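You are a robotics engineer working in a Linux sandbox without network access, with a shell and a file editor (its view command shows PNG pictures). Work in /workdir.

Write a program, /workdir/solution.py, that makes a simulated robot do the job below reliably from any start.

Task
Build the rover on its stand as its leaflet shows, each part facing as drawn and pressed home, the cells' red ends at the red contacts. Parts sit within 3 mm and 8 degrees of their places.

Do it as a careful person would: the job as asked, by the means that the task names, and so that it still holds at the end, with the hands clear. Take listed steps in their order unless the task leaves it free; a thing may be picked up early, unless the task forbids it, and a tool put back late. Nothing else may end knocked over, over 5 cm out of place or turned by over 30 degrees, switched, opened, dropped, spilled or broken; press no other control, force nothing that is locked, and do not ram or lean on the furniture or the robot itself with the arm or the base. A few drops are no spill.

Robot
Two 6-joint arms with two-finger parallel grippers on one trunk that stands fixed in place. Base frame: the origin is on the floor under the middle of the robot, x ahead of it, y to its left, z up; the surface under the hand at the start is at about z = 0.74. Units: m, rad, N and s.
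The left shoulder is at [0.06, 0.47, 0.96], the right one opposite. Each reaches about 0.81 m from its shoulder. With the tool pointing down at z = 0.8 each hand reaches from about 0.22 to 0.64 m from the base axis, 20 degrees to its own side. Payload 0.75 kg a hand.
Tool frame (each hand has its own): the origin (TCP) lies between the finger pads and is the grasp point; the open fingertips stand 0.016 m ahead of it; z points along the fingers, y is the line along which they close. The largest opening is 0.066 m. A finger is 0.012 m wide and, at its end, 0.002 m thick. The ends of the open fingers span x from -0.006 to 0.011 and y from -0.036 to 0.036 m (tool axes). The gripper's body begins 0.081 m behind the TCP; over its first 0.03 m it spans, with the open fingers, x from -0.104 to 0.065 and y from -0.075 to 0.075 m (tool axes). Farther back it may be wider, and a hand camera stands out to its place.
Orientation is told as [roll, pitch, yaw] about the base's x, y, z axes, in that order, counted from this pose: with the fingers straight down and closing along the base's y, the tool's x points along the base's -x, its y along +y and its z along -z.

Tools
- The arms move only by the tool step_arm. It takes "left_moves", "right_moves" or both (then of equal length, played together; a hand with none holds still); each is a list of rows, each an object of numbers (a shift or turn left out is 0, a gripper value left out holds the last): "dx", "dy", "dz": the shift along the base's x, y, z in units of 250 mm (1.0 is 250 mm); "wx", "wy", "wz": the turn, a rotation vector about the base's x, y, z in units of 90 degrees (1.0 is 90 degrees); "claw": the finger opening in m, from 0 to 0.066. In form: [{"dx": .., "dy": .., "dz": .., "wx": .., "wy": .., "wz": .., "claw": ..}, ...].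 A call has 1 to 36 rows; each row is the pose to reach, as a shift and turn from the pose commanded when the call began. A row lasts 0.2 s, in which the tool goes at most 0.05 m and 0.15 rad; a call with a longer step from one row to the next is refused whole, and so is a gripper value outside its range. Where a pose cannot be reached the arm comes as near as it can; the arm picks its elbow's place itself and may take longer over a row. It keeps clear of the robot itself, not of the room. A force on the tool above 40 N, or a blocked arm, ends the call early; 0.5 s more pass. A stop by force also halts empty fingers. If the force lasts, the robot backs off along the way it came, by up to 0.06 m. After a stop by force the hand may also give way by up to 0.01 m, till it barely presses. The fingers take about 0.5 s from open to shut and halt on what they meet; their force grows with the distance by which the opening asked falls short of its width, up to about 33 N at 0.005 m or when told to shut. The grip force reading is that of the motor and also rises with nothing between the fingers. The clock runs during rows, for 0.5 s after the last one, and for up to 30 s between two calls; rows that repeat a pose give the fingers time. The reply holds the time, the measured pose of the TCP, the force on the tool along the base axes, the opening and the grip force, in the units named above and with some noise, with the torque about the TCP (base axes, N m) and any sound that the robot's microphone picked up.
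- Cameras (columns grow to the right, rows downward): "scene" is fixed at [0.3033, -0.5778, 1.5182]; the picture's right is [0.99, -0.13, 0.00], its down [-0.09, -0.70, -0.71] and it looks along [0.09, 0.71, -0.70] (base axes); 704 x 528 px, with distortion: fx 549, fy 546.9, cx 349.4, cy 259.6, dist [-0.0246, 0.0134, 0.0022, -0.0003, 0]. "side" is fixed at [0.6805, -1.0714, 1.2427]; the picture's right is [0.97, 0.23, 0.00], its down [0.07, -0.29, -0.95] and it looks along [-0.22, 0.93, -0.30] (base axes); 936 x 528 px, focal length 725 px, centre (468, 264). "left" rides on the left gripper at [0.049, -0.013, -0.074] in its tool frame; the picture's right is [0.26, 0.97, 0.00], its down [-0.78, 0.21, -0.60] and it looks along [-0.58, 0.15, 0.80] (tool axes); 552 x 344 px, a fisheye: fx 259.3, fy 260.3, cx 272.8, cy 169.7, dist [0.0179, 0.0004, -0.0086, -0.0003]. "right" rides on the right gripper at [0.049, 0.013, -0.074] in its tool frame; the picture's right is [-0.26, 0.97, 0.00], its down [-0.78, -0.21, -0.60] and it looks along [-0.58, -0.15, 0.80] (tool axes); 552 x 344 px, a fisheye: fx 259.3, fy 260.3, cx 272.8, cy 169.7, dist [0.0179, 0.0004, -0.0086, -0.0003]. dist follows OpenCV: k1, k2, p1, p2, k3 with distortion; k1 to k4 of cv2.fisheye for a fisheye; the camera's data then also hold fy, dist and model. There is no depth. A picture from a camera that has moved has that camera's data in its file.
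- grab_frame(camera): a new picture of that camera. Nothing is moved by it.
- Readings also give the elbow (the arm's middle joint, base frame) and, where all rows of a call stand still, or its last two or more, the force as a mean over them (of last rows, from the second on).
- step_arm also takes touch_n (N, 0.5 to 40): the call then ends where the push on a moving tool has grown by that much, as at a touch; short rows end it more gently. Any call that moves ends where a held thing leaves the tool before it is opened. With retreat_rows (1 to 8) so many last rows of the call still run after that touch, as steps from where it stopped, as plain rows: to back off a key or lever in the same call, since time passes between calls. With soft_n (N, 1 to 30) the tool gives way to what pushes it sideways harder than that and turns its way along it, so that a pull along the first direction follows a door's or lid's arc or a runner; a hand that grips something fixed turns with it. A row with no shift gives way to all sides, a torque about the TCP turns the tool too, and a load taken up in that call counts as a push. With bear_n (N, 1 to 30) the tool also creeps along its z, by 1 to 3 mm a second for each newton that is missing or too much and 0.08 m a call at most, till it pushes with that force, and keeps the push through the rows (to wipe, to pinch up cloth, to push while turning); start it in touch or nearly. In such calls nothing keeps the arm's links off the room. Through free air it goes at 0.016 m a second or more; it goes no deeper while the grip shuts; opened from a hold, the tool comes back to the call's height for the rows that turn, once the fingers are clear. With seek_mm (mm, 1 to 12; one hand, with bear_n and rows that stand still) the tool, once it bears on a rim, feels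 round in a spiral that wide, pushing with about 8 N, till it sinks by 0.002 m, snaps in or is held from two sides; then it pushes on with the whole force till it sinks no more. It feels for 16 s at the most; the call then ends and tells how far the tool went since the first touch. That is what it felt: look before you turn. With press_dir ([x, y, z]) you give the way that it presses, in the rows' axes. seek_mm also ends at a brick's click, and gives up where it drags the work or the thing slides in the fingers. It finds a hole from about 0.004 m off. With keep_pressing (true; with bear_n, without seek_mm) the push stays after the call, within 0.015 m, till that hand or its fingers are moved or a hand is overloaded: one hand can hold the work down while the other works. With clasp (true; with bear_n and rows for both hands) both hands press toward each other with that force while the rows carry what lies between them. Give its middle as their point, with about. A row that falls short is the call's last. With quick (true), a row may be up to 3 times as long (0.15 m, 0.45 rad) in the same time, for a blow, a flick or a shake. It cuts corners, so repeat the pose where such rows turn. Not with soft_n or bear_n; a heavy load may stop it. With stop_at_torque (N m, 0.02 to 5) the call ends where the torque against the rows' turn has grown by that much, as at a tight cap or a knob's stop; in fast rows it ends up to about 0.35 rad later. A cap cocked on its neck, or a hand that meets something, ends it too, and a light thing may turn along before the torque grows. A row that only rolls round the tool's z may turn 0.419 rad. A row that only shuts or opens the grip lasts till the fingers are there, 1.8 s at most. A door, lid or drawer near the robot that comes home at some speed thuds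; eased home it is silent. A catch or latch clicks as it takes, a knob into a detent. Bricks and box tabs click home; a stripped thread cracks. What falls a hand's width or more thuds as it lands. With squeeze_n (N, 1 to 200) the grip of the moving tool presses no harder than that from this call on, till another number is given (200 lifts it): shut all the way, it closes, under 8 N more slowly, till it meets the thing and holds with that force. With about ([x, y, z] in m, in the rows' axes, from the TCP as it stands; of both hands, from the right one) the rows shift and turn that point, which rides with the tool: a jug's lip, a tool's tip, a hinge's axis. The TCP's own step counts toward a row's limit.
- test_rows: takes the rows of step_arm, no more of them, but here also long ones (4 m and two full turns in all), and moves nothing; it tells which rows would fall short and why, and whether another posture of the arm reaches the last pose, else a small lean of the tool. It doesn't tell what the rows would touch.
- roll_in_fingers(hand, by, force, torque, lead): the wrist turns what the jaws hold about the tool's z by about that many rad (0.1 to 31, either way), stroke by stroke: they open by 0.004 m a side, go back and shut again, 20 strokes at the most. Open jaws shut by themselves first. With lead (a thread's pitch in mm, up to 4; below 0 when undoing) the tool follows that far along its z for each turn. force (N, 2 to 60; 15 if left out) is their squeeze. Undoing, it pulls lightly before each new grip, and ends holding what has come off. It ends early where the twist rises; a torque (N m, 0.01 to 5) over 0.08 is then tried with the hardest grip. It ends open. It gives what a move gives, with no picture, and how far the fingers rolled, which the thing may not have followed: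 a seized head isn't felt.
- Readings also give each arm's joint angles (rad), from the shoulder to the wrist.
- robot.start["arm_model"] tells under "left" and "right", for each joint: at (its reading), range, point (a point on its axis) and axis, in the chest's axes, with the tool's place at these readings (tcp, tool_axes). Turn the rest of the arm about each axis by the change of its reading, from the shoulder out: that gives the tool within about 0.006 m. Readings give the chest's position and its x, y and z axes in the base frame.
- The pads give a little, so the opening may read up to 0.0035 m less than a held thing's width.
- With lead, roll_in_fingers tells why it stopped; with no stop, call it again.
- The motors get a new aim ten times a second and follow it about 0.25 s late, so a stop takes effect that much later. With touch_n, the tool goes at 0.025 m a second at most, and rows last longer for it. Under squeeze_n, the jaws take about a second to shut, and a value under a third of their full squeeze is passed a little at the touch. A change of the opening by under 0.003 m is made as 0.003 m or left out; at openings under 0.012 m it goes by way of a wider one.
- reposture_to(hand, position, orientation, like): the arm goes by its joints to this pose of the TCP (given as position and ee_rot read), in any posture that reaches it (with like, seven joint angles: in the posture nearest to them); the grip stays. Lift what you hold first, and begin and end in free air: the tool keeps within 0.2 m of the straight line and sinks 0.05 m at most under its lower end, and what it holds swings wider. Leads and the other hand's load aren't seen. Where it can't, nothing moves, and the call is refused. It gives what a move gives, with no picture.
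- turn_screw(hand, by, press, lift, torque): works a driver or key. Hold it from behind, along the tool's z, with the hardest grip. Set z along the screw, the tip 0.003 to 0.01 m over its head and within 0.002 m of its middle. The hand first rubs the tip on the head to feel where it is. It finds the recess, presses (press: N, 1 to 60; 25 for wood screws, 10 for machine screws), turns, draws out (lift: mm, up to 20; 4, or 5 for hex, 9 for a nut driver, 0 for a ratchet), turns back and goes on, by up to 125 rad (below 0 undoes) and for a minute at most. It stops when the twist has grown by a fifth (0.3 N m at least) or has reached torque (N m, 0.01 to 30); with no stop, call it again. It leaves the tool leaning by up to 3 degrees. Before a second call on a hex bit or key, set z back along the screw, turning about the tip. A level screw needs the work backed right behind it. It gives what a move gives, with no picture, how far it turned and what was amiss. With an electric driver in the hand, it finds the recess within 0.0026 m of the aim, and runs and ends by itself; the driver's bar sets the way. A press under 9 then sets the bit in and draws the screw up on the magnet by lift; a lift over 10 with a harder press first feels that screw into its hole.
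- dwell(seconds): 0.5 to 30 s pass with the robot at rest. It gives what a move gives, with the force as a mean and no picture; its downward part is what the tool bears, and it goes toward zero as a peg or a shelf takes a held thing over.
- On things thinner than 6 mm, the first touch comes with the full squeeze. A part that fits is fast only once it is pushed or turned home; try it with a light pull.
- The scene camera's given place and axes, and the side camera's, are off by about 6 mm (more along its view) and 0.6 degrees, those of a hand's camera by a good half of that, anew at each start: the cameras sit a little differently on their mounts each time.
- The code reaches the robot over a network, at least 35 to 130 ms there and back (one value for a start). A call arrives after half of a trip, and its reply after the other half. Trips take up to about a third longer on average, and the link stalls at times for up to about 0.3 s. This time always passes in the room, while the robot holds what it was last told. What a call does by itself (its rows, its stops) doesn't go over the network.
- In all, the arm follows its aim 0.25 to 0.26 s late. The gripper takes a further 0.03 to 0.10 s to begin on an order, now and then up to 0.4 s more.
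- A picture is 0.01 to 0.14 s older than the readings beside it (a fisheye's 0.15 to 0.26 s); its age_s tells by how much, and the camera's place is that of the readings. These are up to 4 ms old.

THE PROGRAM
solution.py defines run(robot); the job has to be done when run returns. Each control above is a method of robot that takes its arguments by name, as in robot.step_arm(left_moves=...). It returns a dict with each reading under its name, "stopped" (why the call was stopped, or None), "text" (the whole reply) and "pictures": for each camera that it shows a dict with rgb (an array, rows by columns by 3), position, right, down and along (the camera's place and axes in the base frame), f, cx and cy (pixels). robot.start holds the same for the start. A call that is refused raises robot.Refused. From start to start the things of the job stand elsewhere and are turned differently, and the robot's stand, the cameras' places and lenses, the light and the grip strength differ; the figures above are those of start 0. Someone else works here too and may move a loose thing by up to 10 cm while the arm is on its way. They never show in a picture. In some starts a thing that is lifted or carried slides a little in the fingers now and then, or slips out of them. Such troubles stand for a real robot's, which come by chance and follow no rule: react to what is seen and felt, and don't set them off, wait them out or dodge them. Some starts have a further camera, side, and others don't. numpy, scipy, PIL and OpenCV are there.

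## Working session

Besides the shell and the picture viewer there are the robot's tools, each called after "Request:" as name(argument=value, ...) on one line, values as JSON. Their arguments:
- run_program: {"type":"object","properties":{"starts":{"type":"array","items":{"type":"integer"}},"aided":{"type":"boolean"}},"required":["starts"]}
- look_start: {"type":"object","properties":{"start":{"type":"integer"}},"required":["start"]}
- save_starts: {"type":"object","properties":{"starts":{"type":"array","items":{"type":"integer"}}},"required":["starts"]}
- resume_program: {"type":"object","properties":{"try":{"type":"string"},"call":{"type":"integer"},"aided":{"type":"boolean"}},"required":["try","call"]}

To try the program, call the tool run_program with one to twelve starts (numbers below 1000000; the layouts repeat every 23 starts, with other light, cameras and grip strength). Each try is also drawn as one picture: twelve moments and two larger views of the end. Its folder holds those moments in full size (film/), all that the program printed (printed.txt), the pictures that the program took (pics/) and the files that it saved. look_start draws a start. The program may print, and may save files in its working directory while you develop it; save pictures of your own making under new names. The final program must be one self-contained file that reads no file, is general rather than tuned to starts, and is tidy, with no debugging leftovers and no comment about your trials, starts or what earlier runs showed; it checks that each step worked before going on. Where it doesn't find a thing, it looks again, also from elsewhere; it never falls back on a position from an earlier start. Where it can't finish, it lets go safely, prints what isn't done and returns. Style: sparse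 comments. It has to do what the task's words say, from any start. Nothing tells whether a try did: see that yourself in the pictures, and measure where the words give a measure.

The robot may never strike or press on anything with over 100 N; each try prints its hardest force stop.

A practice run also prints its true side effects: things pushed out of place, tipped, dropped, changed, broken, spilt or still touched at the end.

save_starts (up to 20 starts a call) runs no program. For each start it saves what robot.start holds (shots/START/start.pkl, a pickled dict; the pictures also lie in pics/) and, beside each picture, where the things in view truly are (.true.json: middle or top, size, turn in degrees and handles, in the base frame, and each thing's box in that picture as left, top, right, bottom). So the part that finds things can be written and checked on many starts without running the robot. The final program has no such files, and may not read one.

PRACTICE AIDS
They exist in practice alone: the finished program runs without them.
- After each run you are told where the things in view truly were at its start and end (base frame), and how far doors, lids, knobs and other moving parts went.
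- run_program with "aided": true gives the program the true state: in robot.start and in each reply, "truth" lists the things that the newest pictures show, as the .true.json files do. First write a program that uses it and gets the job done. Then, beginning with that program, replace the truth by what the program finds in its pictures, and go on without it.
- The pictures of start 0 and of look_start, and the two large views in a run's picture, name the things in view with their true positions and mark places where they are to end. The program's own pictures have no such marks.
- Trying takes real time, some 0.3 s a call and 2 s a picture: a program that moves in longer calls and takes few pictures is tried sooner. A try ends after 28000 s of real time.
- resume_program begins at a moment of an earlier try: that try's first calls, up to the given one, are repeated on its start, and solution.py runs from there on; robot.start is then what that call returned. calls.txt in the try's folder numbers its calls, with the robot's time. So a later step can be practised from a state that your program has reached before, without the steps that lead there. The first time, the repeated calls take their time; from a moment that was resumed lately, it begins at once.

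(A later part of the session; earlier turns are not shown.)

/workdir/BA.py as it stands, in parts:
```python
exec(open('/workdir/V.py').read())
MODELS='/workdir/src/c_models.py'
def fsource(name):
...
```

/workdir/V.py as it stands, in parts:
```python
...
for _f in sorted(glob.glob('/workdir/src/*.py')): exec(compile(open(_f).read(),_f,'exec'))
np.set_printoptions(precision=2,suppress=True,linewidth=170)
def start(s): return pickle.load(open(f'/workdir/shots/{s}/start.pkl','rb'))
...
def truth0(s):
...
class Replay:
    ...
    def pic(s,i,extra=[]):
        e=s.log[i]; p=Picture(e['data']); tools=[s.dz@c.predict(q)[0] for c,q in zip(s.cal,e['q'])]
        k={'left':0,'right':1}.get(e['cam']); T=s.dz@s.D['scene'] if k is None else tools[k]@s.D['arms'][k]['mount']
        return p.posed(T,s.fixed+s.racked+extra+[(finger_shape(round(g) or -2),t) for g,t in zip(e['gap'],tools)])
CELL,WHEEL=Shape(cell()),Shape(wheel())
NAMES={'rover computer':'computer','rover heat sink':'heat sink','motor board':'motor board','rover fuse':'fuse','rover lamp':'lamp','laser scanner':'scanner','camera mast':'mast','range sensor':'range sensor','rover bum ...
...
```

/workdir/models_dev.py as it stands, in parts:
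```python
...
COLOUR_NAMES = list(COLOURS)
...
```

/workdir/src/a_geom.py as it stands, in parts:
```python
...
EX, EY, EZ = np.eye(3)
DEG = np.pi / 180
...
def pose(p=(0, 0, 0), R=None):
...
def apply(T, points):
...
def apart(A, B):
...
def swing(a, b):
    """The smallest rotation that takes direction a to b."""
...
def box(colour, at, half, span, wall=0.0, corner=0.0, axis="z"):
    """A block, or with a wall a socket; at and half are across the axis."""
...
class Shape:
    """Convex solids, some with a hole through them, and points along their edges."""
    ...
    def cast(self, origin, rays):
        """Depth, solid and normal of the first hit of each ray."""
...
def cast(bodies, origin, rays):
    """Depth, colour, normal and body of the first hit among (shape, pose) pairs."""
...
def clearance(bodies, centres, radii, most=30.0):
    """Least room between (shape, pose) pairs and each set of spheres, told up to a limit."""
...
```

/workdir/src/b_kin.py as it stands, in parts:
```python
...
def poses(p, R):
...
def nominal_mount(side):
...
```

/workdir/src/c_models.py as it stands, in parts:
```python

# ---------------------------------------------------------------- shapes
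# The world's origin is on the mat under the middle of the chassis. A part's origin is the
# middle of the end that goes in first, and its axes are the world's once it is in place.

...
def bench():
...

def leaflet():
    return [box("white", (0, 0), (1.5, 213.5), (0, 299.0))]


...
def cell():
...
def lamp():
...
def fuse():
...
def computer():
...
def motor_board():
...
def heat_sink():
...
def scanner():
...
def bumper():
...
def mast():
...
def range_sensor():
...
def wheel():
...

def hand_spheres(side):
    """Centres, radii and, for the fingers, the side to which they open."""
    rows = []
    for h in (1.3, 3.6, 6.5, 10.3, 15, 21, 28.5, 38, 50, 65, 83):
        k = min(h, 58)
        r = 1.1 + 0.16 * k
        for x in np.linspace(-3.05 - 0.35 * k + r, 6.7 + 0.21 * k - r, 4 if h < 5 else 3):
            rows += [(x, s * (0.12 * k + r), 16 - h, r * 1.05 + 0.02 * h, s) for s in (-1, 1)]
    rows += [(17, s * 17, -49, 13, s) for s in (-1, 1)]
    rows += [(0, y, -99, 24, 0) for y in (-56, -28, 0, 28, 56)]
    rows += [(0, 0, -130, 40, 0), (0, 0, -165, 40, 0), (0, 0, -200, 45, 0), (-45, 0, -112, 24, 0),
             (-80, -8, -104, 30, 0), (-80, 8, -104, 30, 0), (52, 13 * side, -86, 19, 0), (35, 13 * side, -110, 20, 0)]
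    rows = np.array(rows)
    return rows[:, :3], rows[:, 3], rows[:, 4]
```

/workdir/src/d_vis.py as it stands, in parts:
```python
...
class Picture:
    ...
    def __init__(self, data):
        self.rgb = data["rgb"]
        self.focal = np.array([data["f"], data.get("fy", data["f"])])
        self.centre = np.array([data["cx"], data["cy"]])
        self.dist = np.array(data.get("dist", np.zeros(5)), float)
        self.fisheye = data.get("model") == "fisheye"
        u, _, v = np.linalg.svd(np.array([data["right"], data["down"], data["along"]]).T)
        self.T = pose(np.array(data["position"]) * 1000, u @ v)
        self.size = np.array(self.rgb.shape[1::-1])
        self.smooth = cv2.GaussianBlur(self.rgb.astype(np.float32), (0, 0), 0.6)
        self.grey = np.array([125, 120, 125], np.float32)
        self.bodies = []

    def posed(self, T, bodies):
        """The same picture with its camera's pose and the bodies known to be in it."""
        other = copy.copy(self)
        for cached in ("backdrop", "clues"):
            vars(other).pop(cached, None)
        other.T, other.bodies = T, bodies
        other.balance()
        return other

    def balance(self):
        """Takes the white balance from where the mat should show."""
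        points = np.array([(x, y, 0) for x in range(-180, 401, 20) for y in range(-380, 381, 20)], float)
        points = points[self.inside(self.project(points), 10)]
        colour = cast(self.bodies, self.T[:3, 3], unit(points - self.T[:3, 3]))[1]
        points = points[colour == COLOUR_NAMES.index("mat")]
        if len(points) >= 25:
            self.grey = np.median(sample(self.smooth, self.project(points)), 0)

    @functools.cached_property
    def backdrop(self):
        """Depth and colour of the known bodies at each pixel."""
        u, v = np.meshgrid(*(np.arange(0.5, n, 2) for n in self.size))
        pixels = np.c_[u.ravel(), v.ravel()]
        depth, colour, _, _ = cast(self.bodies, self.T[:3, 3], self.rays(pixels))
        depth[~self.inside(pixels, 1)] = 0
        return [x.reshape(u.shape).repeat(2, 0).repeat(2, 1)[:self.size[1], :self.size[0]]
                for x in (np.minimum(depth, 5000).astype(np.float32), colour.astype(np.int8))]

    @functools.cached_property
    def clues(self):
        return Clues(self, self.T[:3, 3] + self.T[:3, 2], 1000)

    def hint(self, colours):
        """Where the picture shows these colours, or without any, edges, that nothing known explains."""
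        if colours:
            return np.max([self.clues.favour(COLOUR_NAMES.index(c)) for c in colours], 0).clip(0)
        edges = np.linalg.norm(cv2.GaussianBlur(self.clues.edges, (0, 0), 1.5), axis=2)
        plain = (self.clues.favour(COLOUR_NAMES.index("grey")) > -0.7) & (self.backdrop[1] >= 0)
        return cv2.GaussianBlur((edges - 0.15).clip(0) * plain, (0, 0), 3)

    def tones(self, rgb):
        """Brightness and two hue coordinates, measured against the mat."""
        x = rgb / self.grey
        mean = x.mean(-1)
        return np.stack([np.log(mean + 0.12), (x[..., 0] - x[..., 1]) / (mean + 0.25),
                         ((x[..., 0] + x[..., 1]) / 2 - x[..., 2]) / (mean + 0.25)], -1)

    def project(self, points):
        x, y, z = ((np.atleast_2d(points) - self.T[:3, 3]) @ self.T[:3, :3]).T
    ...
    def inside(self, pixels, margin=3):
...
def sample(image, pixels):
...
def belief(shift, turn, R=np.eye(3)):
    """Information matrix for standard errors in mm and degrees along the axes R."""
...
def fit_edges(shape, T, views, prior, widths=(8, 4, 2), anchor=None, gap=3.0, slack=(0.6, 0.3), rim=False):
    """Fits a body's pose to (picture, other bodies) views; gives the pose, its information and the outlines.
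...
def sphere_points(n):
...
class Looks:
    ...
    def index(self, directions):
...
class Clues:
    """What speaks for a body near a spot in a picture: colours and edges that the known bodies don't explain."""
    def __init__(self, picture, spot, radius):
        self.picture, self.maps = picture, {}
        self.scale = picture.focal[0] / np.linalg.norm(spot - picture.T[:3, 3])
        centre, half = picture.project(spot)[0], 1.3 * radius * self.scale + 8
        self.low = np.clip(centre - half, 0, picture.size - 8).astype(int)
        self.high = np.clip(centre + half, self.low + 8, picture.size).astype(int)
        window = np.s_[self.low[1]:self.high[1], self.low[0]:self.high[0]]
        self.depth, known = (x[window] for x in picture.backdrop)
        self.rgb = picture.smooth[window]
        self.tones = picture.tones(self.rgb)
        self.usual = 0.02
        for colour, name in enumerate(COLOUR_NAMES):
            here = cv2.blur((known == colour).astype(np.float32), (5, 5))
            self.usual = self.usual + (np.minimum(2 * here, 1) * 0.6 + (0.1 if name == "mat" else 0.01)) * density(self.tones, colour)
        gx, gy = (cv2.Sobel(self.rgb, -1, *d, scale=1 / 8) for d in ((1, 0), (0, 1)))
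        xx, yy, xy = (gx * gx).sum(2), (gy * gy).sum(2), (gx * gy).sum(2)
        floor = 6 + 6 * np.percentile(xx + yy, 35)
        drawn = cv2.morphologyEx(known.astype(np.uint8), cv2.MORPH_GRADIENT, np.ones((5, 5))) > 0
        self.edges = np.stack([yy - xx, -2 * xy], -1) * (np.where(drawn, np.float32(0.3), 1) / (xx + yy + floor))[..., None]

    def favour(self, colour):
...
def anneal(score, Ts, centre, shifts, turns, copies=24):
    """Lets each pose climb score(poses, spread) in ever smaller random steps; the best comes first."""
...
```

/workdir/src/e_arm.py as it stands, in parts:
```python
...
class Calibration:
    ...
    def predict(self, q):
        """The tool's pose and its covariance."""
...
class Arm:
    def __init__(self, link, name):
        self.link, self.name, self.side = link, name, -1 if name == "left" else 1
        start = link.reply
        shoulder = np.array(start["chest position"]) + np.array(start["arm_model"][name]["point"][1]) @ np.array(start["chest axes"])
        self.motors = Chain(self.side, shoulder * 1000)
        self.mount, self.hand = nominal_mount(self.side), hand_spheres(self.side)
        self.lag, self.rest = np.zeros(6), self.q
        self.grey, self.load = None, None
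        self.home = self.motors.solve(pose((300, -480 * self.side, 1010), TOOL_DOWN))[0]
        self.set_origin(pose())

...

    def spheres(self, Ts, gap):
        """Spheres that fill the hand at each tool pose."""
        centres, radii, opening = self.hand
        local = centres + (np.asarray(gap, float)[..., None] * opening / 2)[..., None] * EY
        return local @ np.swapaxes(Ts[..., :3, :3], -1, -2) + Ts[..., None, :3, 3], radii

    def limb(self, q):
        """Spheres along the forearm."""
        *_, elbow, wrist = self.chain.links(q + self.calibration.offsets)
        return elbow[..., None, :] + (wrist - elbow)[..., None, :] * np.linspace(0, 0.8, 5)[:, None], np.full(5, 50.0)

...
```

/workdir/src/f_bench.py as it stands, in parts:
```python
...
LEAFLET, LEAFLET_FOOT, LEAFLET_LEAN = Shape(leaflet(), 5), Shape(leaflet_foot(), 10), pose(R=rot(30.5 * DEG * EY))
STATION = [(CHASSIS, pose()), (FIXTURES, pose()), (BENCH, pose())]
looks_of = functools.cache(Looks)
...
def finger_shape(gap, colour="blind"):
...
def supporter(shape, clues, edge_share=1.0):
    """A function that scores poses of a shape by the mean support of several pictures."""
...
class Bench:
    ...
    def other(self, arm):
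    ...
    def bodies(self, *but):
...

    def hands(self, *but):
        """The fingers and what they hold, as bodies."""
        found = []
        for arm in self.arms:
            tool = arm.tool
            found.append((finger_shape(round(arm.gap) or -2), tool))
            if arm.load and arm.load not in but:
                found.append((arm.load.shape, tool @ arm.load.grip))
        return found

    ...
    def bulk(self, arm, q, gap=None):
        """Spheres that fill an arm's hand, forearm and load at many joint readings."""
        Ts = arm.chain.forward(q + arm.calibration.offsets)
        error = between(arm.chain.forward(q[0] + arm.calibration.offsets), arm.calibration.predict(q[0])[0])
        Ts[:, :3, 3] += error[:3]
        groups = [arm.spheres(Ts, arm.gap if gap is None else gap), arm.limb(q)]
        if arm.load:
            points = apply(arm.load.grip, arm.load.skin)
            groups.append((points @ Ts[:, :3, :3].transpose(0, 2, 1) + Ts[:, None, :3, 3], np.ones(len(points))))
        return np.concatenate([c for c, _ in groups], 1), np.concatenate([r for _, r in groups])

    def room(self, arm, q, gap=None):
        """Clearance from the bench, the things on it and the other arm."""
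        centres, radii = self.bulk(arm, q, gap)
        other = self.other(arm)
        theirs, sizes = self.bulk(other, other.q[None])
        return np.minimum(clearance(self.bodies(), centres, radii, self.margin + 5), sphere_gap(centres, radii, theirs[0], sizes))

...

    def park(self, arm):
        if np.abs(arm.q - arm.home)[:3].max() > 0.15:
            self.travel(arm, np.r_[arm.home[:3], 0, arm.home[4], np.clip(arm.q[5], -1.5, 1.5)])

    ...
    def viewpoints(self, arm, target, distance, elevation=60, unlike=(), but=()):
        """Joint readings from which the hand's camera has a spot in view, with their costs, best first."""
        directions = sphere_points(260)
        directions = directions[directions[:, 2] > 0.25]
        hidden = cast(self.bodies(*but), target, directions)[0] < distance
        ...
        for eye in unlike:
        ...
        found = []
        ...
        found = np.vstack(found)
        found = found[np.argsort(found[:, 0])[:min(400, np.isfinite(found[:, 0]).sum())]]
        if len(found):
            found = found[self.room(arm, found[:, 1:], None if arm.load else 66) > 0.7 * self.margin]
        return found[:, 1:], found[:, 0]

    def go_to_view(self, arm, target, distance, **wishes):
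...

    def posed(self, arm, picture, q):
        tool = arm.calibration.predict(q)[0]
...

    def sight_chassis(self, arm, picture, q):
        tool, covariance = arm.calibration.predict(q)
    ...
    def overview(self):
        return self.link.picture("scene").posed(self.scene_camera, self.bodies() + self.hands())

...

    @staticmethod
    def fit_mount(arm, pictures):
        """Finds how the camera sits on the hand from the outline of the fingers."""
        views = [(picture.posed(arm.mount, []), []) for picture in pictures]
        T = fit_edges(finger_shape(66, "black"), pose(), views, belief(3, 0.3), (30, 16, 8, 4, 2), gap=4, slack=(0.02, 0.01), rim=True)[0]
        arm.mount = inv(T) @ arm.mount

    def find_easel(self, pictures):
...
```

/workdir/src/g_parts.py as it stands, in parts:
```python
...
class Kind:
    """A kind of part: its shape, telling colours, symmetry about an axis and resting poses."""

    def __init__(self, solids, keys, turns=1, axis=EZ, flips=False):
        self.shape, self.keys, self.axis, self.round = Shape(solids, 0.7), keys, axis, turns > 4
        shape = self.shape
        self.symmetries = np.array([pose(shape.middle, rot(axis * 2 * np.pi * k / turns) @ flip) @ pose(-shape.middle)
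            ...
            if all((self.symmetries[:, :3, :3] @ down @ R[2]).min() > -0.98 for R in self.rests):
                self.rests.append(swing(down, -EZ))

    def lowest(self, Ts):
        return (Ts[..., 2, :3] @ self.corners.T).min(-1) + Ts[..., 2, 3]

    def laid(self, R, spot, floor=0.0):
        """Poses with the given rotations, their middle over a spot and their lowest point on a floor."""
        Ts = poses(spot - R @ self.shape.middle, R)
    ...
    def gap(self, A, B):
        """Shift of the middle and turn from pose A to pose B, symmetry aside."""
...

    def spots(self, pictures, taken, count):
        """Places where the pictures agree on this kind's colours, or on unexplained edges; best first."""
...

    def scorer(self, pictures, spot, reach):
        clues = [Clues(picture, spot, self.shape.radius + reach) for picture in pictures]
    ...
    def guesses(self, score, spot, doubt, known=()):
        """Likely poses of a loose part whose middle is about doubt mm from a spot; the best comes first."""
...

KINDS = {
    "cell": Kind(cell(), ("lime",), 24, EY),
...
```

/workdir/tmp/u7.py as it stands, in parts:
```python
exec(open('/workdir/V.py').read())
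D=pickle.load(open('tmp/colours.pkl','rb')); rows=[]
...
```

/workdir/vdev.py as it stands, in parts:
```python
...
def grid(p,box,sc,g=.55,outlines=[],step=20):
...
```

```bash
cd /workdir; python - <<'E'
s=open('src/g_parts.py').read()
i=s.index('KINDS = {')
s=s[:i]
s=s.replace('''    """A kind of part: its shape, telling colours, symmetry about an axis and resting poses."""

    def __init__(self, solids, keys, turns=1, axis=EZ, flips=False):
        self.shape, self.keys, self.axis, self.round = Shape(solids, 0.7), keys, axis, turns > 4
''','''    """A kind of part: its shape, telling colours, the side it lies safely on, where to pinch it and its symmetry."""

    def __init__(self, solids, keys, underside, pinches, turns=1, axis=EZ, flips=False):
        self.shape, self.keys, self.axis, self.round = Shape(solids, 0.7), keys, axis, turns > 4
        self.pinches = pinches
''')
s=s.replace('''                self.rests.append(swing(down, -EZ))
''','''                self.rests.append(swing(down, -EZ))
        self.lying = self.laid(swing(self.downs[np.argmax(self.downs @ underside)], -EZ), np.zeros(3))

    @functools.cached_property
    def grasps(self):
        return Grasps(self)
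''')
s+='''PAD = np.array([1.8, 0, 11.0])


class Grasps:
    """Tool poses in a part's frame that pinch it, with their widths and costs."""

    def __init__(self, kind):
        Ts, widths, costs, family = map(np.concatenate, zip(*itertools.starmap(self.pinching, kind.pinches)))
        centres, radii = hand_at(Ts, widths + 6)
        free = clearance([(kind.shape, pose())], centres, radii, 3) > 0
        self.Ts, self.widths, self.costs = Ts[free], widths[free], costs[free]
        self.family = np.unique(family[free], axis=0, return_inverse=True)[1].ravel()
        self.laying = lying_cost(kind, self.Ts, self.widths)

    @staticmethod
    def pinching(axis, centre, half, cost):
        """Grasps across a block: from all round, at several spots and depths."""
        closing, half = np.eye(3)["xyz".index(axis)], np.array(half, float)
        u, v = np.eye(3)[closing == 0]
        spots = [np.linspace(-1, 1, n) * (h - 3) if n > 1 else [0] for h in (half @ u, half @ v) for n in [min(int(h / 5.5) * 2 + 1, 5)]]
        angle, flip, a, b, back = np.array(list(itertools.product(range(0, 360, 15), (-1, 1), *spots, (0, 1.2, 2.4, 3.6)))).T
        y, z = np.outer(flip, closing), np.outer(np.cos(angle * DEG), u) + np.outer(np.sin(angle * DEG), v)
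        R = np.stack([np.cross(y, z), y, z], -1)
        pads = np.outer(a, u) + np.outer(b, v) - back[:, None] * z
        patch = np.array([(i, 0, k) for i in range(-4, 5, 2) for k in range(-4, 5, 2)]) @ R.transpose(0, 2, 1) + pads[:, None]
        overlap = np.clip((half - np.abs(patch)) / 2 + 0.5, 0, 1)[..., closing == 0].prod(2).mean(1)
        overlap /= overlap.max()
        family = np.c_[angle // 30, flip, (pads + centre + back[:, None] * z) // 14, np.abs(y)]
        found = poses(pads + centre - R @ PAD, R), np.full(len(R), 2 * half @ closing), cost + 0.12 * back + 1.5 * (1 - overlap), family
        return [x[overlap > 0.4] for x in found]

    def best(self, costs, count):
        """Indices of the cheapest grasps that differ from each other."""
        order = np.argsort(costs)[:np.isfinite(costs).sum()]
        return order[np.sort(np.unique(self.family[order], return_index=True)[1])][:count]


def tightness(room):
    return np.where(room > 0.2, 1.5 * np.exp(-np.abs(room)), np.inf)


def lying_cost(kind, Ts, widths):
    """What it costs to set a part down on the mat, or take it from there, with each grasp."""
    centres, radii = hand_at(Ts, widths + 6)
    up = (kind.lying @ kind.symmetries)[:, 2]
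    up = np.unique(up.round(3), axis=0)
    return np.min([tightness((centres @ row[:3] + row[3] - radii).min(1)) + 2 * (1 + Ts[:, :3, 2] @ row[:3]) for row in up], 0)


# A pinch is a closing axis, the middle and half sizes of the block between the fingers, and a cost.
KINDS = {
    "cell": Kind(cell(), ("lime",), -EZ, [("x", (0, 0, 9), (9, 11, 4), 0)], 24, EY),
    "wheel": Kind(wheel(), ("yellow",), EY, [("x", (0, 0, 0), (27, 8, 4), 0), ("y", (0, 0, 21), (5.4, 10, 5), 0.5)], 24, EY, True),
    "computer": Kind(computer(), ("green",), -EZ, [
        ("y", (35.5, 0, 9.1), (8.4, 15.2, 7.5), 0.3), ("x", (35.5, 0, 9.1), (8.4, 10, 7.5), 0.6),
        ("y", (-27, 0, 5.6), (4.6, 14.7, 4), 0.5), ("x", (-27, 0, 5.6), (4.6, 10, 4), 0.5),
        ("y", (6, 0, 3.9), (5, 12.2, 2.3), 1), ("x", (6, 0, 3.9), (12.2, 5, 2.3), 1),
        ("z", (0, 22, 0.8), (25, 5, 0.8), 1), ("z", (0, -22, 0.8), (25, 5, 0.8), 1)]),
    "motor board": Kind(motor_board(), ("red", "blue"), -EX, [
        ("y", (0, 0, 8.3), (12, 20, 0.8), 0.5), ("y", (-7, 0, 13.5), (4.3, 19.3, 5.2), 0.3),
        ("x", (-7, 0, 14), (4.3, 5, 4.7), 0.5), ("x", (0, 0, 8.3), (12, 14, 0.8), 0.7),
        ("z", (7, 0, 8.7), (4, 5, 1.2), 0.7), ("y", (0, 0, 3.7), (2.2, 12.5, 3.7), 0.7)]),
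    "range sensor": Kind(range_sensor(), ("teal",), -EX, [
        ("y", (0, 0, 21.5), (1.2, 22.5, 10.5), 0), ("x", (-6.2, 13, 21.8), (7.4, 5.4, 5.4), 0.3),
        ("x", (-6.2, -13, 21.8), (7.4, 5.4, 5.4), 0.3), ("y", (0, 0, 5.4), (1.2, 5, 5.4), 1)]),
    "fuse": Kind(fuse(), ("pink",), EX, [("y", (0, 0, 13.5), (2.5, 9.5, 6.5), 0), ("x", (0, 0, 13.5), (2.5, 5, 6.5), 0),
                                         ("z", (0, 0, 10), (2.5, 7, 10), 1.5)], 2),
    "heat sink": Kind(heat_sink(), ("copper",), -EZ, [("y", (0, 0, 8), (10, 10, 8), 0), ("z", (0, 0, 8), (10, 10, 8), 1)], 4),
    "lamp": Kind(lamp(), ("orange",), -EZ, [("y", (0, 0, 14), (4, 7, 6), 0), ("y", (0, 0, 4), (3, 3.5, 4), 1.5)], 24),
    "bumper": Kind(bumper(), ("red",), EX, [("x", (0, 0, 14), (6, 40, 6), 0), ("z", (0, 33, 14), (6, 13, 6), 0.3),
                                            ("z", (0, -33, 14), (6, 13, 6), 0.3)], 2),
    "scanner": Kind(scanner(), ("white",), -EZ, [("y", (0, 0, 23), (4, 21, 11), 0), ("y", (0, 0, 6), (4, 6, 5.4), 1.5)], 24),
    "mast": Kind(mast(), (), -EX, [("y", (0, 0, 43), (5.4, 6.6, 28), 0), ("x", (0, 0, 43), (8, 5.4, 28), 0),
                                   ("y", (-2, 0, 88), (10.9, 17, 13), 0.1), ("x", (-2, 0, 98), (11, 10, 4), 0.8)]),
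}


class Part:
    """T is where it lies, None while that isn't known; grip is its pose in its holder's tool frame."""

    def __init__(self, name):
        self.name, self.kind = name, KINDS[name]
        self.shape, self.skin = self.kind.shape, self.kind.skin
        self.T = self.holder = self.grip = self.seat = None
        self.views, self.dismissed = [], []

    @property
    def middle(self):
        return apply(self.T, self.shape.middle)


class Seat:
    """A part's place on the chassis, the way it is pushed in and how deep it goes."""

    def __init__(self, name, at, depth, push=-EZ):
        self.name, self.T, self.depth, self.push = name, pose(at), depth, push


SEATS = [Seat("cell", (24.0, 0, 56.5), 16), Seat("cell", (-9.8, 0, 56.5), 16),
         Seat("fuse", (63.6, -28.8, 56.4), 7), Seat("lamp", (-58.55, -30.75, 55.4), 8), Seat("lamp", (-58.55, 30.75, 55.4), 8),
         Seat("computer", (7.1, 0, 81.5), 6), Seat("heat sink", (13.1, 0, 83.9), 4), Seat("motor board", (-19.9, 0, 83.6), 7.5),
         Seat("scanner", (86.6, 0, 65.5), 12), Seat("bumper", (-104.25, 0, 55.05), 8),
         Seat("range sensor", (-81.4, 0, 58.4), 11), Seat("mast", (-55.55, 0, 56.45), 12)]
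SEATS += [Seat("wheel", (x, side * 56.7, 40.7), 14, -side * EY) for side in (-1, 1) for x in (59.0, -44.5)]
RACKED = {"cell": [pose((x, 159.8, 4)) for x in (-75.7, -115.7)], "wheel": [pose((92.2, 171 + 46 * k, 31)) for k in range(4)]}
'''
open('src/g_parts.py','w').write(s)

s=open('src/c_models.py').read()
i=s.index('def hand_spheres')
s=s[:i]+'''@functools.cache
def hand_spheres(side):
    """Centres, radii and, for the fingers, the side to which they open; far from the tips they leave more room."""
    rows = []
    for h in (1.2, 3.5, 6.5, 10.3, 15, 21, 28.5, 38, 50, 65, 83):
        k = min(h, 58)
        r = 1.0 + 0.16 * k
        for x in np.linspace(-3.05 - 0.35 * k + r, 6.7 + 0.21 * k - r, 4 if h < 5 else 3):
            rows += [(x, s * (0.12 * k + r), 16 - h, r + 0.05 * h, s) for s in (-1, 1)]
    rows += [(17, s * 17, -49, 15, s) for s in (-1, 1)]
    rows += [(0, y, -99, 27, 0) for y in (-56, -28, 0, 28, 56)]
    rows += [(0, 0, -130, 44, 0), (0, 0, -165, 44, 0), (0, 0, -200, 50, 0), (-45, 0, -112, 27, 0),
             (-80, -8, -104, 34, 0), (-80, 8, -104, 34, 0), (52, 13 * side, -86, 23, 0), (35, 13 * side, -110, 23, 0)]
    rows = np.array(rows)
    return rows[:, :3], rows[:, 3], rows[:, 4]


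def hand_at(Ts, gap, side=0):
    """Spheres that fill a hand at each tool pose."""
    centres, radii, opening = hand_spheres(side)
    local = centres + (np.minimum(gap, 66.0)[..., None] * opening / 2)[..., None] * EY
    return local @ np.swapaxes(Ts[..., :3, :3], -1, -2) + Ts[..., None, :3, 3], radii
'''
s=s.replace('''def leaflet():''','''def next_station():
    return [box("blind", (150, -730), (367, 230), (0, 120))]


def leaflet():''')
s=s.replace('''

# ---------------------------------------------------------------- shapes''','''# ---------------------------------------------------------------- shapes''')
open('src/c_models.py','w').write(s)

s=open('src/e_arm.py').read()
i=s.index('    def spheres('); j=s.index('    def limb(')
s=s[:i]+s[j:]
s=s.replace("self.mount, self.hand = nominal_mount(self.side), hand_spheres(self.side)","self.mount = nominal_mount(self.side)")
open('src/e_arm.py','w').write(s)

s=open('src/f_bench.py').read()
s=s.replace("arm.spheres(Ts, arm.gap if gap is None else gap)","hand_at(Ts, arm.gap if gap is None else gap, arm.side)")
s=s.replace("STATION = [","NEXT_STATION = Shape(next_station(), 100)\nSTATION = [")
s=s.replace('''    def hands(self, *but):''','''    def obstacles(self, *but):
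        return self.bodies(*but) + [(NEXT_STATION, pose())]

    def hands(self, *but):''')
s=s.replace("clearance(self.bodies(), centres, radii, self.margin + 5)","clearance(self.obstacles(), centres, radii, self.margin + 5)")
s=s.replace('''        found = found[np.argsort(found[:, 0])[:min(400, np.isfinite(found[:, 0]).sum())]]
        if len(found):
            found = found[self.room(arm, found[:, 1:], None if arm.load else 66) > 0.7 * self.margin]
        return found[:, 1:], found[:, 0]
''','''        found = found[np.argsort(found[:, 0])[:np.isfinite(found[:, 0]).sum()]]
        for k in range(0, len(found), 200):
            some = found[k:k + 200]
            some = some[self.room(arm, some[:, 1:], None if arm.load else 66) > 0.7 * self.margin]
            if len(some) > 3:
                return some[:, 1:], some[:, 0]
        return [], [np.inf]
''')
i=s.index('    def posed(self, arm'); j=s.index('    def sight_chassis')
s=s[:i]+'''    def posed(self, arm, picture, q, *but):
        if arm.grey is not None:
            picture.grey = arm.grey
        picture.hands = self.hands(*but)
        picture = picture.posed(arm.calibration.predict(q)[0] @ arm.mount, self.bodies(*but) + picture.hands)
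        arm.grey = picture.grey
        return picture

    def look(self, arm, *but):
        """A picture from a hand; where it shows the chassis, it also teaches the arm where it is."""
        picture, q = self.link.picture(arm.name), arm.q
        self.sight_chassis(arm, self.posed(arm, picture, q), q)
        return self.posed(arm, picture, q, *but)

'''+s[j:]
s=s.replace('''        return self.link.picture("scene").posed(self.scene_camera, self.bodies() + self.hands())''','''        picture = self.link.picture("scene")
        picture.hands = self.hands()
        return picture.posed(self.scene_camera, self.bodies() + picture.hands)''')
open('src/f_bench.py','w').write(s)
s=open('src/d_vis.py').read()
s=s.replace("        self.bodies = []\n","        self.bodies, self.hands = [], []\n")
open('src/d_vis.py','w').write(s)
s=open('V.py').read()
s=s.replace("        return p.posed(T,s.fixed+s.racked+extra+[(finger_shape(round(g) or -2),t) for g,t in zip(e['gap'],tools)])","        p.hands=[(finger_shape(round(g) or -2),t) for g,t in zip(e['gap'],tools)]\n        return p.posed(T,s.fixed+s.racked+extra+p.hands)")
open('V.py','w').write(s)
E
cat > src/h_search.py <<'E'


# ---------------------------------------------------------------- finding parts

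LOOKOUTS = [(-90, 110), (-90, 300), (150, 320), (170, 120), (-90, -130), (-70, -340), (190, -340), (190, -130)]


class Missing(Trouble):
    """A part isn't where it was thought to be."""


def visibility(picture, points):
    pixels = picture.project(points)
    return np.mean(picture.inside(pixels) & (sample(picture.backdrop[0], pixels) > np.linalg.norm(points - picture.T[:3, 3], axis=1) - 12))


class Finder(Bench):
    """Finds the parts and keeps track of them."""

    def refreshed(self, picture, *but):
        return picture.posed(picture.T, self.bodies(*but) + picture.hands)

    def witnesses(self, pictures, spot, part):
        """The pictures that show a spot best, with all else that is known drawn in."""
        points = spot + sphere_points(30) * (1, 1, 0.2) * part.shape.radius
        worth = [visibility(p, points) ** 2 * p.focal[0] / np.linalg.norm(spot - p.T[:3, 3]) for p in pictures]
        return [self.refreshed(pictures[k], part) for k in np.argsort(worth)[:-5:-1] if worth[k] > 0.25 * max(worth)]

    def identify(self, part, pictures):
        """Searches pictures for a part."""
        kind, best = part.kind, FAINTEST
        taken = [(other.shape, other.T) for other in self.parts if other.T is not None and not other.holder]
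        for T in RACKED.get(part.name, ()):
            spot = apply(T, part.shape.middle)
            views = self.witnesses(pictures, spot, part)
            if views and all(apart(T, other)[0] > 15 for _, other in taken + part.dismissed) and (
                    kind.scorer(views, spot, 10)(T[None], 3)[0] > FAINTEST):
                part.T = T
                return
        if not kind.keys:
            pictures = [self.refreshed(picture) for picture in pictures]
        for spot in kind.spots(pictures, taken + part.dismissed, 3 if kind.keys else 6):
            views = self.witnesses(pictures, spot, part)
            if views:
                Ts, scores = kind.guesses(kind.scorer(views, spot, 35), spot, 4 + part.shape.radius / 4)
                if scores[0] > best:
                    part.T, best = Ts[0], scores[0]
                dbg("identify", part.name, spot, scores[:2], len(views))
            if best > 0.8:
                break

    def lost(self):
        return sorted((part for part in self.parts if part.T is None and not part.holder), key=lambda part: list(KINDS).index(part.name))

    def observer(self, spot, distance, **wishes):
        """Brings the hand that has the better view of a spot there."""
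        costs = [self.viewpoints(arm, spot, distance, **wishes)[1][0] + 1.5 * self.parked(arm) + 100 * bool(arm.load) for arm in self.arms]
        arm = self.arms[np.argmin(costs)]
        self.park(self.other(arm))
        self.go_to_view(arm, spot, distance, **wishes)
        return arm

    def survey(self, near=None, pictures=()):
        """Looks for the parts whose place isn't known: round a spot first, then all over the bench."""
        rounds = [(LOOKOUTS, 75), (np.array(LOOKOUTS[::-1]) + (25, 20), 55)]
        if near is not None:
            rounds.insert(0, ([near[:2] + offset for offset in ((0, 40), (0, -40))], 65))
        margin, self.margin = self.margin, 45
        for spots, elevation in rounds:
            pictures = list(pictures)
            for spot in spots:
                try:
                    arm = self.observer(np.r_[spot, 10], 290, elevation=elevation, unlike=[p.T[:3, 3] for p in pictures[-1:]])
                    pictures.append(self.look(arm))
                except Trouble:
                    continue
            for arm in self.arms:
                self.park(arm)
            pictures.append(self.overview())
            for part in self.lost():
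                self.identify(part, pictures)
            if not self.lost():
                break
        self.margin = margin

    def examine(self, part):
        """Looks at a loose part from close by and fixes its pose."""
        spot, part.views = part.middle, []
        for elevation in (70, 45, 50):
            arm = self.observer(spot, 120 + part.shape.radius, elevation=elevation, unlike=[p.T[:3, 3] for p in part.views], but=[part])
            part.views.append(self.look(arm, part))
            if len(part.views) > 1:
                Ts, scores = part.kind.guesses(part.kind.scorer(part.views, spot, 20), spot, 6, [part.T])
                rival = [s for T, s in zip(Ts, scores) if part.kind.gap(Ts[0], T)[1] > 25 * DEG]
                dbg("examine", part.name, scores[:3], rival[:1], part.kind.gap(part.T, Ts[0]))
                if scores[0] > 0.5 and max(rival, default=0) < 0.9 * scores[0]:
                    break
        if scores[0] < FAINTEST:
            part.dismissed = part.dismissed[-2:] + [(part.shape, part.T)]
            raise Missing(f"the {part.name} isn't where it was seen")
        part.T = fit_edges(part.shape, Ts[0], [(p, p.bodies) for p in part.views], belief(3, 6), (6, 4, 2), gap=2)[0]

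    @staticmethod
    def match(part, T, picture, shift, turn, R=np.eye(3)):
        """A part's pose in one picture, near T by these errors along the axes R, and the support for it."""
        shape, middle = part.shape, apply(T, part.shape.middle)
        centred = pose(shape.middle)
        prior = belief(shift, turn, R)
        support = supporter(shape, [Clues(picture, middle, shape.radius + 3 * np.max(shift))], 1.0 if part.kind.keys else 2.0)

        def score(Ts, spread):
            steps = np.c_[Ts[:, :3, :3] @ shape.middle + Ts[:, :3, 3] - middle, Rotation.from_matrix(Ts[:, :3, :3] @ T[:3, :3].T).as_rotvec()]
            return support(Ts, spread) - 0.01 * ((steps @ prior) * steps).sum(1)

        scale = np.array([1, 0.7, 0.5, 0.3, 0.2])
        Ts, scores = anneal(score, np.array([T] * 3), shape.middle, scale * np.max(shift), scale * np.max(turn), 50)
        lever = np.eye(6)
        lever[:3, 3:] = np.cross(np.eye(3), middle - T[:3, 3]).T
        found, info, (outline,) = fit_edges(shape, Ts[0], [(picture, picture.bodies)], lever.T @ prior @ lever, (5, 3, 2), T, 2)
        dbg_match(part, T, found, picture, outline, scores[0])
        return found, scores[0]
E
sed -i 's/^class Missing(Trouble):/FAINTEST = 0.25\n\n\nclass Missing(Trouble):/' src/h_search.py
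python - <<'E'
s=open('/workdir/src/h_search.py').read()
s=s.replace("(190, -130)]\n\n\nFAINTEST","(190, -130)]\nFAINTEST").replace("        centred = pose(shape.middle)\n","")
open('/workdir/src/h_search.py','w').write(s)
s=open('/workdir/src/f_bench.py').read()
s=s.replace('''    def park(self, arm):
        if np.abs(arm.q - arm.home)[:3].max() > 0.15:
''','''    @staticmethod
    def parked(arm):
        return np.abs(arm.q - arm.home)[:3].max() < 0.15

    def park(self, arm):
        if not self.parked(arm):
''')
open('/workdir/src/f_bench.py','w').write(s)
s=open('/workdir/V.py').read()
s=s.replace("np.set_printoptions(","def dbg(*a): print(*a)\ndef dbg_match(*a): pass\nnp.set_printoptions(")
open('/workdir/V.py','w').write(s)
E
cat > tmp/v1.py <<'E'
exec(open('/workdir/V.py').read())
for n,k in KINDS.items():
    t=time.time(); g=k.grasps; print(n,len(g.Ts),g.family.max(),np.isfinite(g.laying).sum(),'%.1f'%(time.time()-t),k.lying[2])
for run in sys.argv[1:]:
    R=Replay(run); R.racked=[]
    class B(Finder):
        def __init__(s): s.parts=[Part(x.name) for x in SEATS]; s.easel=R.fixed[3:]
    b=B(); t=time.time(); P=[R.pic(i) for i in range(17)]
    for p in b.lost(): b.identify(p,P)
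    print(run,'%.1f s'%(time.time()-t)); tr=[(NAMES[t['name']],np.array(t['centre'])*1000-R.c) for t in truth0(R.n) if t['name'] in NAMES]
    print([(p.name,None if p.T is None else round(min(np.linalg.norm(p.middle-X) for n,X in tr if n==p.name),1)) for p in b.parts])
E
python tmp/v1.py 010_start13 010_start0
```

```text
cell 960 47 480 0.0 [0.16 0.   0.99 0.07]
wheel 768 71 272 0.0 [ 0. -1.  0. 10.]
computer 1613 135 616 0.2 [0. 0. 1. 0.]
motor board 2052 105 248 0.1 [ 1.    0.   -0.07 12.63]
range sensor 962 107 166 0.0 [ 1.   0.   0.  13.6]
fuse 1688 143 24 0.0 [-1.   0.   0.   2.5]
heat sink 3312 143 316 0.1 [0. 0. 1. 0.]
lamp 588 47 172 0.0 [0. 0. 1. 0.]
bumper 6660 466 1640 0.6 [-1.  0.  0.  6.]
scanner 994 57 312 0.1 [0. 0. 1. 0.]
mast 3854 293 1013 0.2 [0.99 0.   0.14 6.2 ]
identify computer [ 80. 396.   5.] [1.21 0.65] 4
identify motor board [  52. -120.    5.] [0.38 0.34] 4
identify motor board [  60. -152.    5.] [0.31 0.3 ] 4
identify motor board [ 44. -88.   5.] [0.44 0.43] 4
identify range sensor [ 132. -252.   15.] [1.32 1.27] 4
identify fuse [-152.    4.    5.] [1.48 1.43] 4
identify heat sink [ -4. 208.   5.] [1.92 1.45] 4
identify lamp [-12. 440.  15.] [0.74 0.72] 4
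identify lamp [-84. 440.  15.] [0.74 0.73] 4
identify lamp [-144.  440.   15.] [0.76 0.74] 4
identify lamp [-12. 440.  15.] [0.74 0.72] 4
identify lamp [-84. 440.  15.] [0.74 0.73] 4
identify lamp [  24. -356.   15.] [0.9  0.88] 4
identify bumper [  60. -148.    5.] [0.94 0.8 ] 4
identify scanner [220. 440.  30.] [0.57 0.56] 4
identify scanner [-220. -364.   30.] [0.65 0.64] 4
identify scanner [-220.  308.   30.] [0.35 0.32] 4
identify mast [188.  20.   5.] [0.83 0.67] 4
010_start13 47.5 s
[('cell', np.float64(1.4)), ('cell', np.float64(1.4)), ('fuse', np.float64(1.4)), ('lamp', np.float64(761.1)), ('lamp', np.float64(1.1)), ('computer', np.float64(4.3)), ('heat sink', np.float64(2.3)), ('motor board', np.float64(249.9)), ('scanner', np.float64(109.3)), ('bumper', np.float64(7.0)), ('range sensor', np.float64(1.4)), ('mast', np.float64(2.0)), ('wheel', np.float64(1.3)), ('wheel', np.float64(1.3)), ('wheel', np.float64(1.3)), ('wheel', np.float64(1.3))]
identify computer [-72. 328.   5.] [1.26 1.18] 4
identify motor board [-144. -336.   15.] [0.43 0.4 ] 4
identify motor board [-124. -288.   15.] [0.37 0.35] 4
identify motor board [236. 176.  30.] [0.32 0.31] 4
identify range sensor [-140. -180.   15.] [1.29 1.27] 4
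identify fuse [   4. -356.    5.] [1.73 1.7 ] 4
identify heat sink [ 12. -72.   5.] [1.4  1.22] 4
identify lamp [-160.  -64.   15.] [0.91 0.9 ] 4
identify lamp [ 176. -348.   15.] [0.93 0.9 ] 4
identify bumper [-120. -284.   15.] [1.16 0.98] 4
identify scanner [220. 440.  30.] [0.84 0.83] 4
identify mast [-168.   36.    5.] [0.16 0.09] 4
identify mast [ -28. -236.    5.] [0.89 0.75] 3
010_start0 34.9 s
[('cell', np.float64(1.4)), ('cell', np.float64(1.4)), ('fuse', np.float64(2.6)), ('lamp', np.float64(1.0)), ('lamp', np.float64(2.3)), ('computer', np.float64(2.4)), ('heat sink', np.float64(2.1)), ('motor board', np.float64(242.7)), ('scanner', np.float64(588.4)), ('bumper', np.float64(1.2)), ('range sensor', np.float64(2.2)), ('mast', np.float64(3.4)), ('wheel', np.float64(1.3)), ('wheel', np.float64(1.3)), ('wheel', np.float64(1.3)), ('wheel', np.float64(1.3))]
```

```bash
cd /workdir; python - <<'E'
s=open('src/d_vis.py').read()
s=s.replace("        self.bodies, self.hands = [], []\n","        self.bodies, self.hands, self.layers = [], [], {}\n")
s=s.replace('''        other.T, other.bodies = T, bodies
        other.balance()
''','''        other.T, other.bodies = T, bodies
        if T is not self.T:
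            other.layers = {}
            other.balance()
''')
i=s.index('        u, v = np.meshgrid(*(np.arange(0.5'); j=s.index('    @functools.cached_property\n    def clues')
s=s[:i]+'''        u, v = np.meshgrid(*(np.arange(0.5, n, 2) for n in self.size))
        pixels, rays = np.c_[u.ravel(), v.ravel()], None
        depth, colour = np.where(self.inside(pixels, 1), np.float32(5000), 0), np.full(u.size, -1, np.int8)
        for shape, T in self.bodies:
            if (shape, T.tobytes()) not in self.layers:
                rays = self.rays(pixels) if rays is None else rays
                d, c, _, body = cast([(shape, T)], self.T[:3, 3], rays)
                self.layers[shape, T.tobytes()] = np.flatnonzero(body == 0), d[body == 0].astype(np.float32), c[body == 0].astype(np.int8)
            index, d, c = self.layers[shape, T.tobytes()]
            nearer = d < depth[index]
            depth[index[nearer]], colour[index[nearer]] = d[nearer], c[nearer]
        return [x.reshape(u.shape).repeat(2, 0).repeat(2, 1)[:self.size[1], :self.size[0]] for x in (depth, colour)]

'''+s[j:]
s=s.replace('''        if colours:
            return np.max([self.clues.favour(COLOUR_NAMES.index(c)) for c in colours], 0).clip(0)
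''','''        known = cv2.erode((self.backdrop[1] >= 0).astype(np.uint8), np.ones((7, 7))) > 0
        if colours:
            return np.max([self.clues.favour(COLOUR_NAMES.index(c)) for c in colours], 0).clip(0) * known
''').replace("> -0.7) & (self.backdrop[1] >= 0)","> -0.7) & known")
s=s.replace('''            here = cv2.blur((known == colour).astype(np.float32), (5, 5))
''','''            here = cv2.blur((known == colour).astype(np.float32), (5, 5))
''')
open('src/d_vis.py','w').write(s)

s=open('src/g_parts.py').read()
i=s.index('    def spots('); j=s.index('    def scorer(')
s=s[:i]+s[j:]
# bumper before the motor board
a=s.index('    "bumper": Kind('); b=s.index('    "scanner": Kind(')
blk=s[a:b]; s=s[:a]+s[b:]; a=s.index('    "motor board": Kind('); s=s[:a]+blk+s[a:]
open('src/g_parts.py','w').write(s)

s=open('src/h_search.py').read()
s=s.replace('''class Finder(Bench):''','''class Chart:
    """Gathers the hints of several pictures on a grid over the bench."""

    def __init__(self, pictures):
        self.grid = np.stack(np.meshgrid((5, 15, 30, 66, 92), np.arange(-216, 341, 4.0), np.arange(-480, 433, 4.0), indexing="ij"), -1)
        self.pictures, self.points, self.rays = pictures, np.roll(self.grid, -1, -1).reshape(-1, 3), []
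        index = np.flatnonzero((np.abs(self.points[:, :2]) < (125, 60)).all(1) | (self.points[:, 2] < 50))
        self.weight = np.full(len(self.points), 0.4)
        for picture in pictures:
            pixels, reach = picture.project(self.points[index]), np.linalg.norm(self.points[index] - picture.T[:3, 3], axis=1)
            shown = picture.inside(pixels) & (sample(picture.backdrop[0], pixels) > reach - 15) & (picture.focal[0] / reach > 0.45)
            self.rays.append((index[shown], pixels[shown], np.minimum(picture.focal[0] / reach[shown], 1)))
            self.weight[index[shown]] += self.rays[-1][2]

    def spots(self, kind, taken, count):
        """Places where the pictures agree on a kind's colours, or on unexplained edges; best first."""
        value, points = np.zeros(len(self.points)), self.points
        for picture, (index, pixels, weight) in zip(self.pictures, self.rays):
            value[index] += weight * np.sqrt(sample(picture.hint(kind.keys), pixels))
        value = (value / self.weight) ** 2 * (1 - points[:, 2] / 400)
        index = np.flatnonzero(value > 0.001)
        value[index[clearance(taken, points[index, None], 0, 10) < 8]] = 0
        value = np.ravel([cv2.GaussianBlur(layer, (0, 0), kind.shape.radius / 16 + 0.3) for layer in value.reshape(self.grid.shape[:3])])
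        found, top = [], value.max()
        while len(found) < count and value.max() > max(0.15 * top, 0.003):
            found.append(points[value.argmax()])
            value[np.linalg.norm(points[:, :2] - found[-1][:2], axis=1) < kind.shape.radius + 8] = 0
        return found


class Finder(Bench):''')
s=s.replace('''    def identify(self, part, pictures):
        """Searches pictures for a part."""
        kind, best = part.kind, FAINTEST
''','''    def identify(self, part, chart):
        """Searches a chart's pictures for a part."""
        kind, pictures, best = part.kind, chart.pictures, FAINTEST
''')
s=s.replace('''            pictures = [self.refreshed(picture) for picture in pictures]
        for spot in kind.spots(pictures, taken + part.dismissed, 3 if kind.keys else 6):''','''            chart = Chart([self.refreshed(picture) for picture in pictures])
        for spot in chart.spots(kind, taken + part.dismissed, 4 if kind.keys else 6):''')
s=s.replace('''            pictures.append(self.overview())
            for part in self.lost():
                self.identify(part, pictures)
''','''            chart = Chart(pictures + [self.overview()])
            for part in self.lost():
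                self.identify(part, chart)
''')
open('src/h_search.py','w').write(s)
s=open('tmp/v1.py').read()
s=s.replace("    for p in b.lost(): b.identify(p,P)","    C=Chart(P)\n    for p in b.lost(): b.identify(p,C)").replace("round(min(np.linalg.norm(p.middle-X) for n,X in tr if n==p.name),1)","round(float(min(np.linalg.norm(p.middle-X) for n,X in tr if n==p.name)),1)")
s=s.replace("for n,k in KINDS.items():\n    t=time.time(); g=k.grasps; print(n,len(g.Ts),g.family.max(),np.isfinite(g.laying).sum(),'%.1f'%(time.time()-t),k.lying[2])\n","")
open('tmp/v1.py','w').write(s)
E
OMP_NUM_THREADS=1 python -m cProfile -s tottime tmp/v1.py 010_start13 010_start0 | head -50 | cut -c1-250
```

```text
identify computer [ 80. 392.   5.] [1.24 0.66] 4
identify bumper [  52. -120.    5.] [1.59 1.38] 4
identify motor board [ -28. -332.    5.] [1.29 1.22] 4
identify range sensor [ 132. -252.   15.] [1.29 1.29] 4
identify fuse [-152.    4.    5.] [1.5  1.49] 4
identify heat sink [ -8. 208.   5.] [1.81 1.8 ] 4
identify lamp [  24. -356.   15.] [0.89 0.87] 4
identify lamp [ 200. -236.   15.] [0.94 0.75] 4
identify scanner [  76. -480.   30.] [0.21 0.21] 4
identify scanner [  48. -460.   30.] [0.22 0.21] 4
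identify scanner [-112. -348.   30.] [0.85 0.81] 4
identify mast [188.  20.   5.] [0.76 0.71] 4
identify mast [120.  36.   5.] [0.85 0.33] 4
010_start13 19.0 s
[('cell', 1.4), ('cell', 1.4), ('fuse', 1.1), ('lamp', 1.7), ('lamp', 1.6), ('computer', 4.6), ('heat sink', 1.9), ('motor board', 2.9), ('scanner', 1.5), ('bumper', 1.7), ('range sensor', 1.7), ('mast', 2.4), ('wheel', 1.3), ('wheel', 1.3), ('wheel'
identify computer [-72. 328.   5.] [1.2  0.54] 4
identify bumper [-132. -308.   15.] [1.68 1.51] 4
identify motor board [-120. -284.   30.] [-0.11 -0.15] 4
identify motor board [236. 176.  30.] [0.33 0.32] 4
identify motor board [-136. -320.   30.] [-0.09 -0.09] 4
identify motor board [ -48. -104.    5.] [1.13 1.1 ] 4
identify range sensor [-140. -180.   15.] [1.31 1.3 ] 4
identify fuse [   4. -356.    5.] [1.71 1.7 ] 4
identify heat sink [ 12. -72.   5.] [1.29 1.22] 4
identify lamp [ 176. -348.   15.] [0.93 0.91] 4
identify lamp [-160.  -64.   15.] [0.91 0.9 ] 4
identify scanner [-176.   40.   15.] [1.17 1.  ] 4
identify mast [ -40. -296.    5.] [0.43 0.36] 4
identify mast [ -28. -232.    5.] [0.93 0.75] 3
010_start0 16.9 s
[('cell', 1.4), ('cell', 1.4), ('fuse', 2.2), ('lamp', 2.6), ('lamp', 1.3), ('computer', 2.5), ('heat sink', 1.8), ('motor board', 1.2), ('scanner', 1.1), ('bumper', 1.7), ('range sensor', 1.6), ('mast', 2.1), ('wheel', 1.3), ('wheel', 1.3), ('wheel'
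         3436153 function calls (3405298 primitive calls) in 37.204 seconds

   Ordered by: internal time

   ncalls  tottime  percall  cumtime  percall filename:lineno(function)
    72583    7.304    0.000    7.304    0.000 {method 'reduce' of 'numpy.ufunc' objects}
     1118    5.530    0.005   20.584    0.018 d_vis.py:334(scores)
     2378    5.182    0.002    5.558    0.002 d_vis.py:75(project)
     4813    3.197    0.001    5.519    0.001 d_vis.py:124(density)
    15797    2.230    0.000    2.230    0.000 {built-in method numpy._core._multiarray_umath.c_einsum}
    28941    1.815    0.000    2.200    0.000 a_geom.py:195(chord)
     4308    0.921    0.000    3.378    0.001 a_geom.py:174(cast)
      189    0.799    0.004    0.915    0.005 d_vis.py:90(rays)
      223    0.733    0.003    8.374    0.038 d_vis.py:304(__init__)
    15767    0.686    0.000    0.687    0.000 _methods.py:98(_clip)
    36342    0.626    0.000    3.282    0.000 _linalg.py:2623(norm)
     1819    0.379    0.000    3.058    0.002 d_vis.py:278(draw)
     8022    0.344    0.000    0.392    0.000 _index_tricks_impl.py:344(__getitem__)
     3568    0.343    0.000    0.343    0.000 {blur}
```

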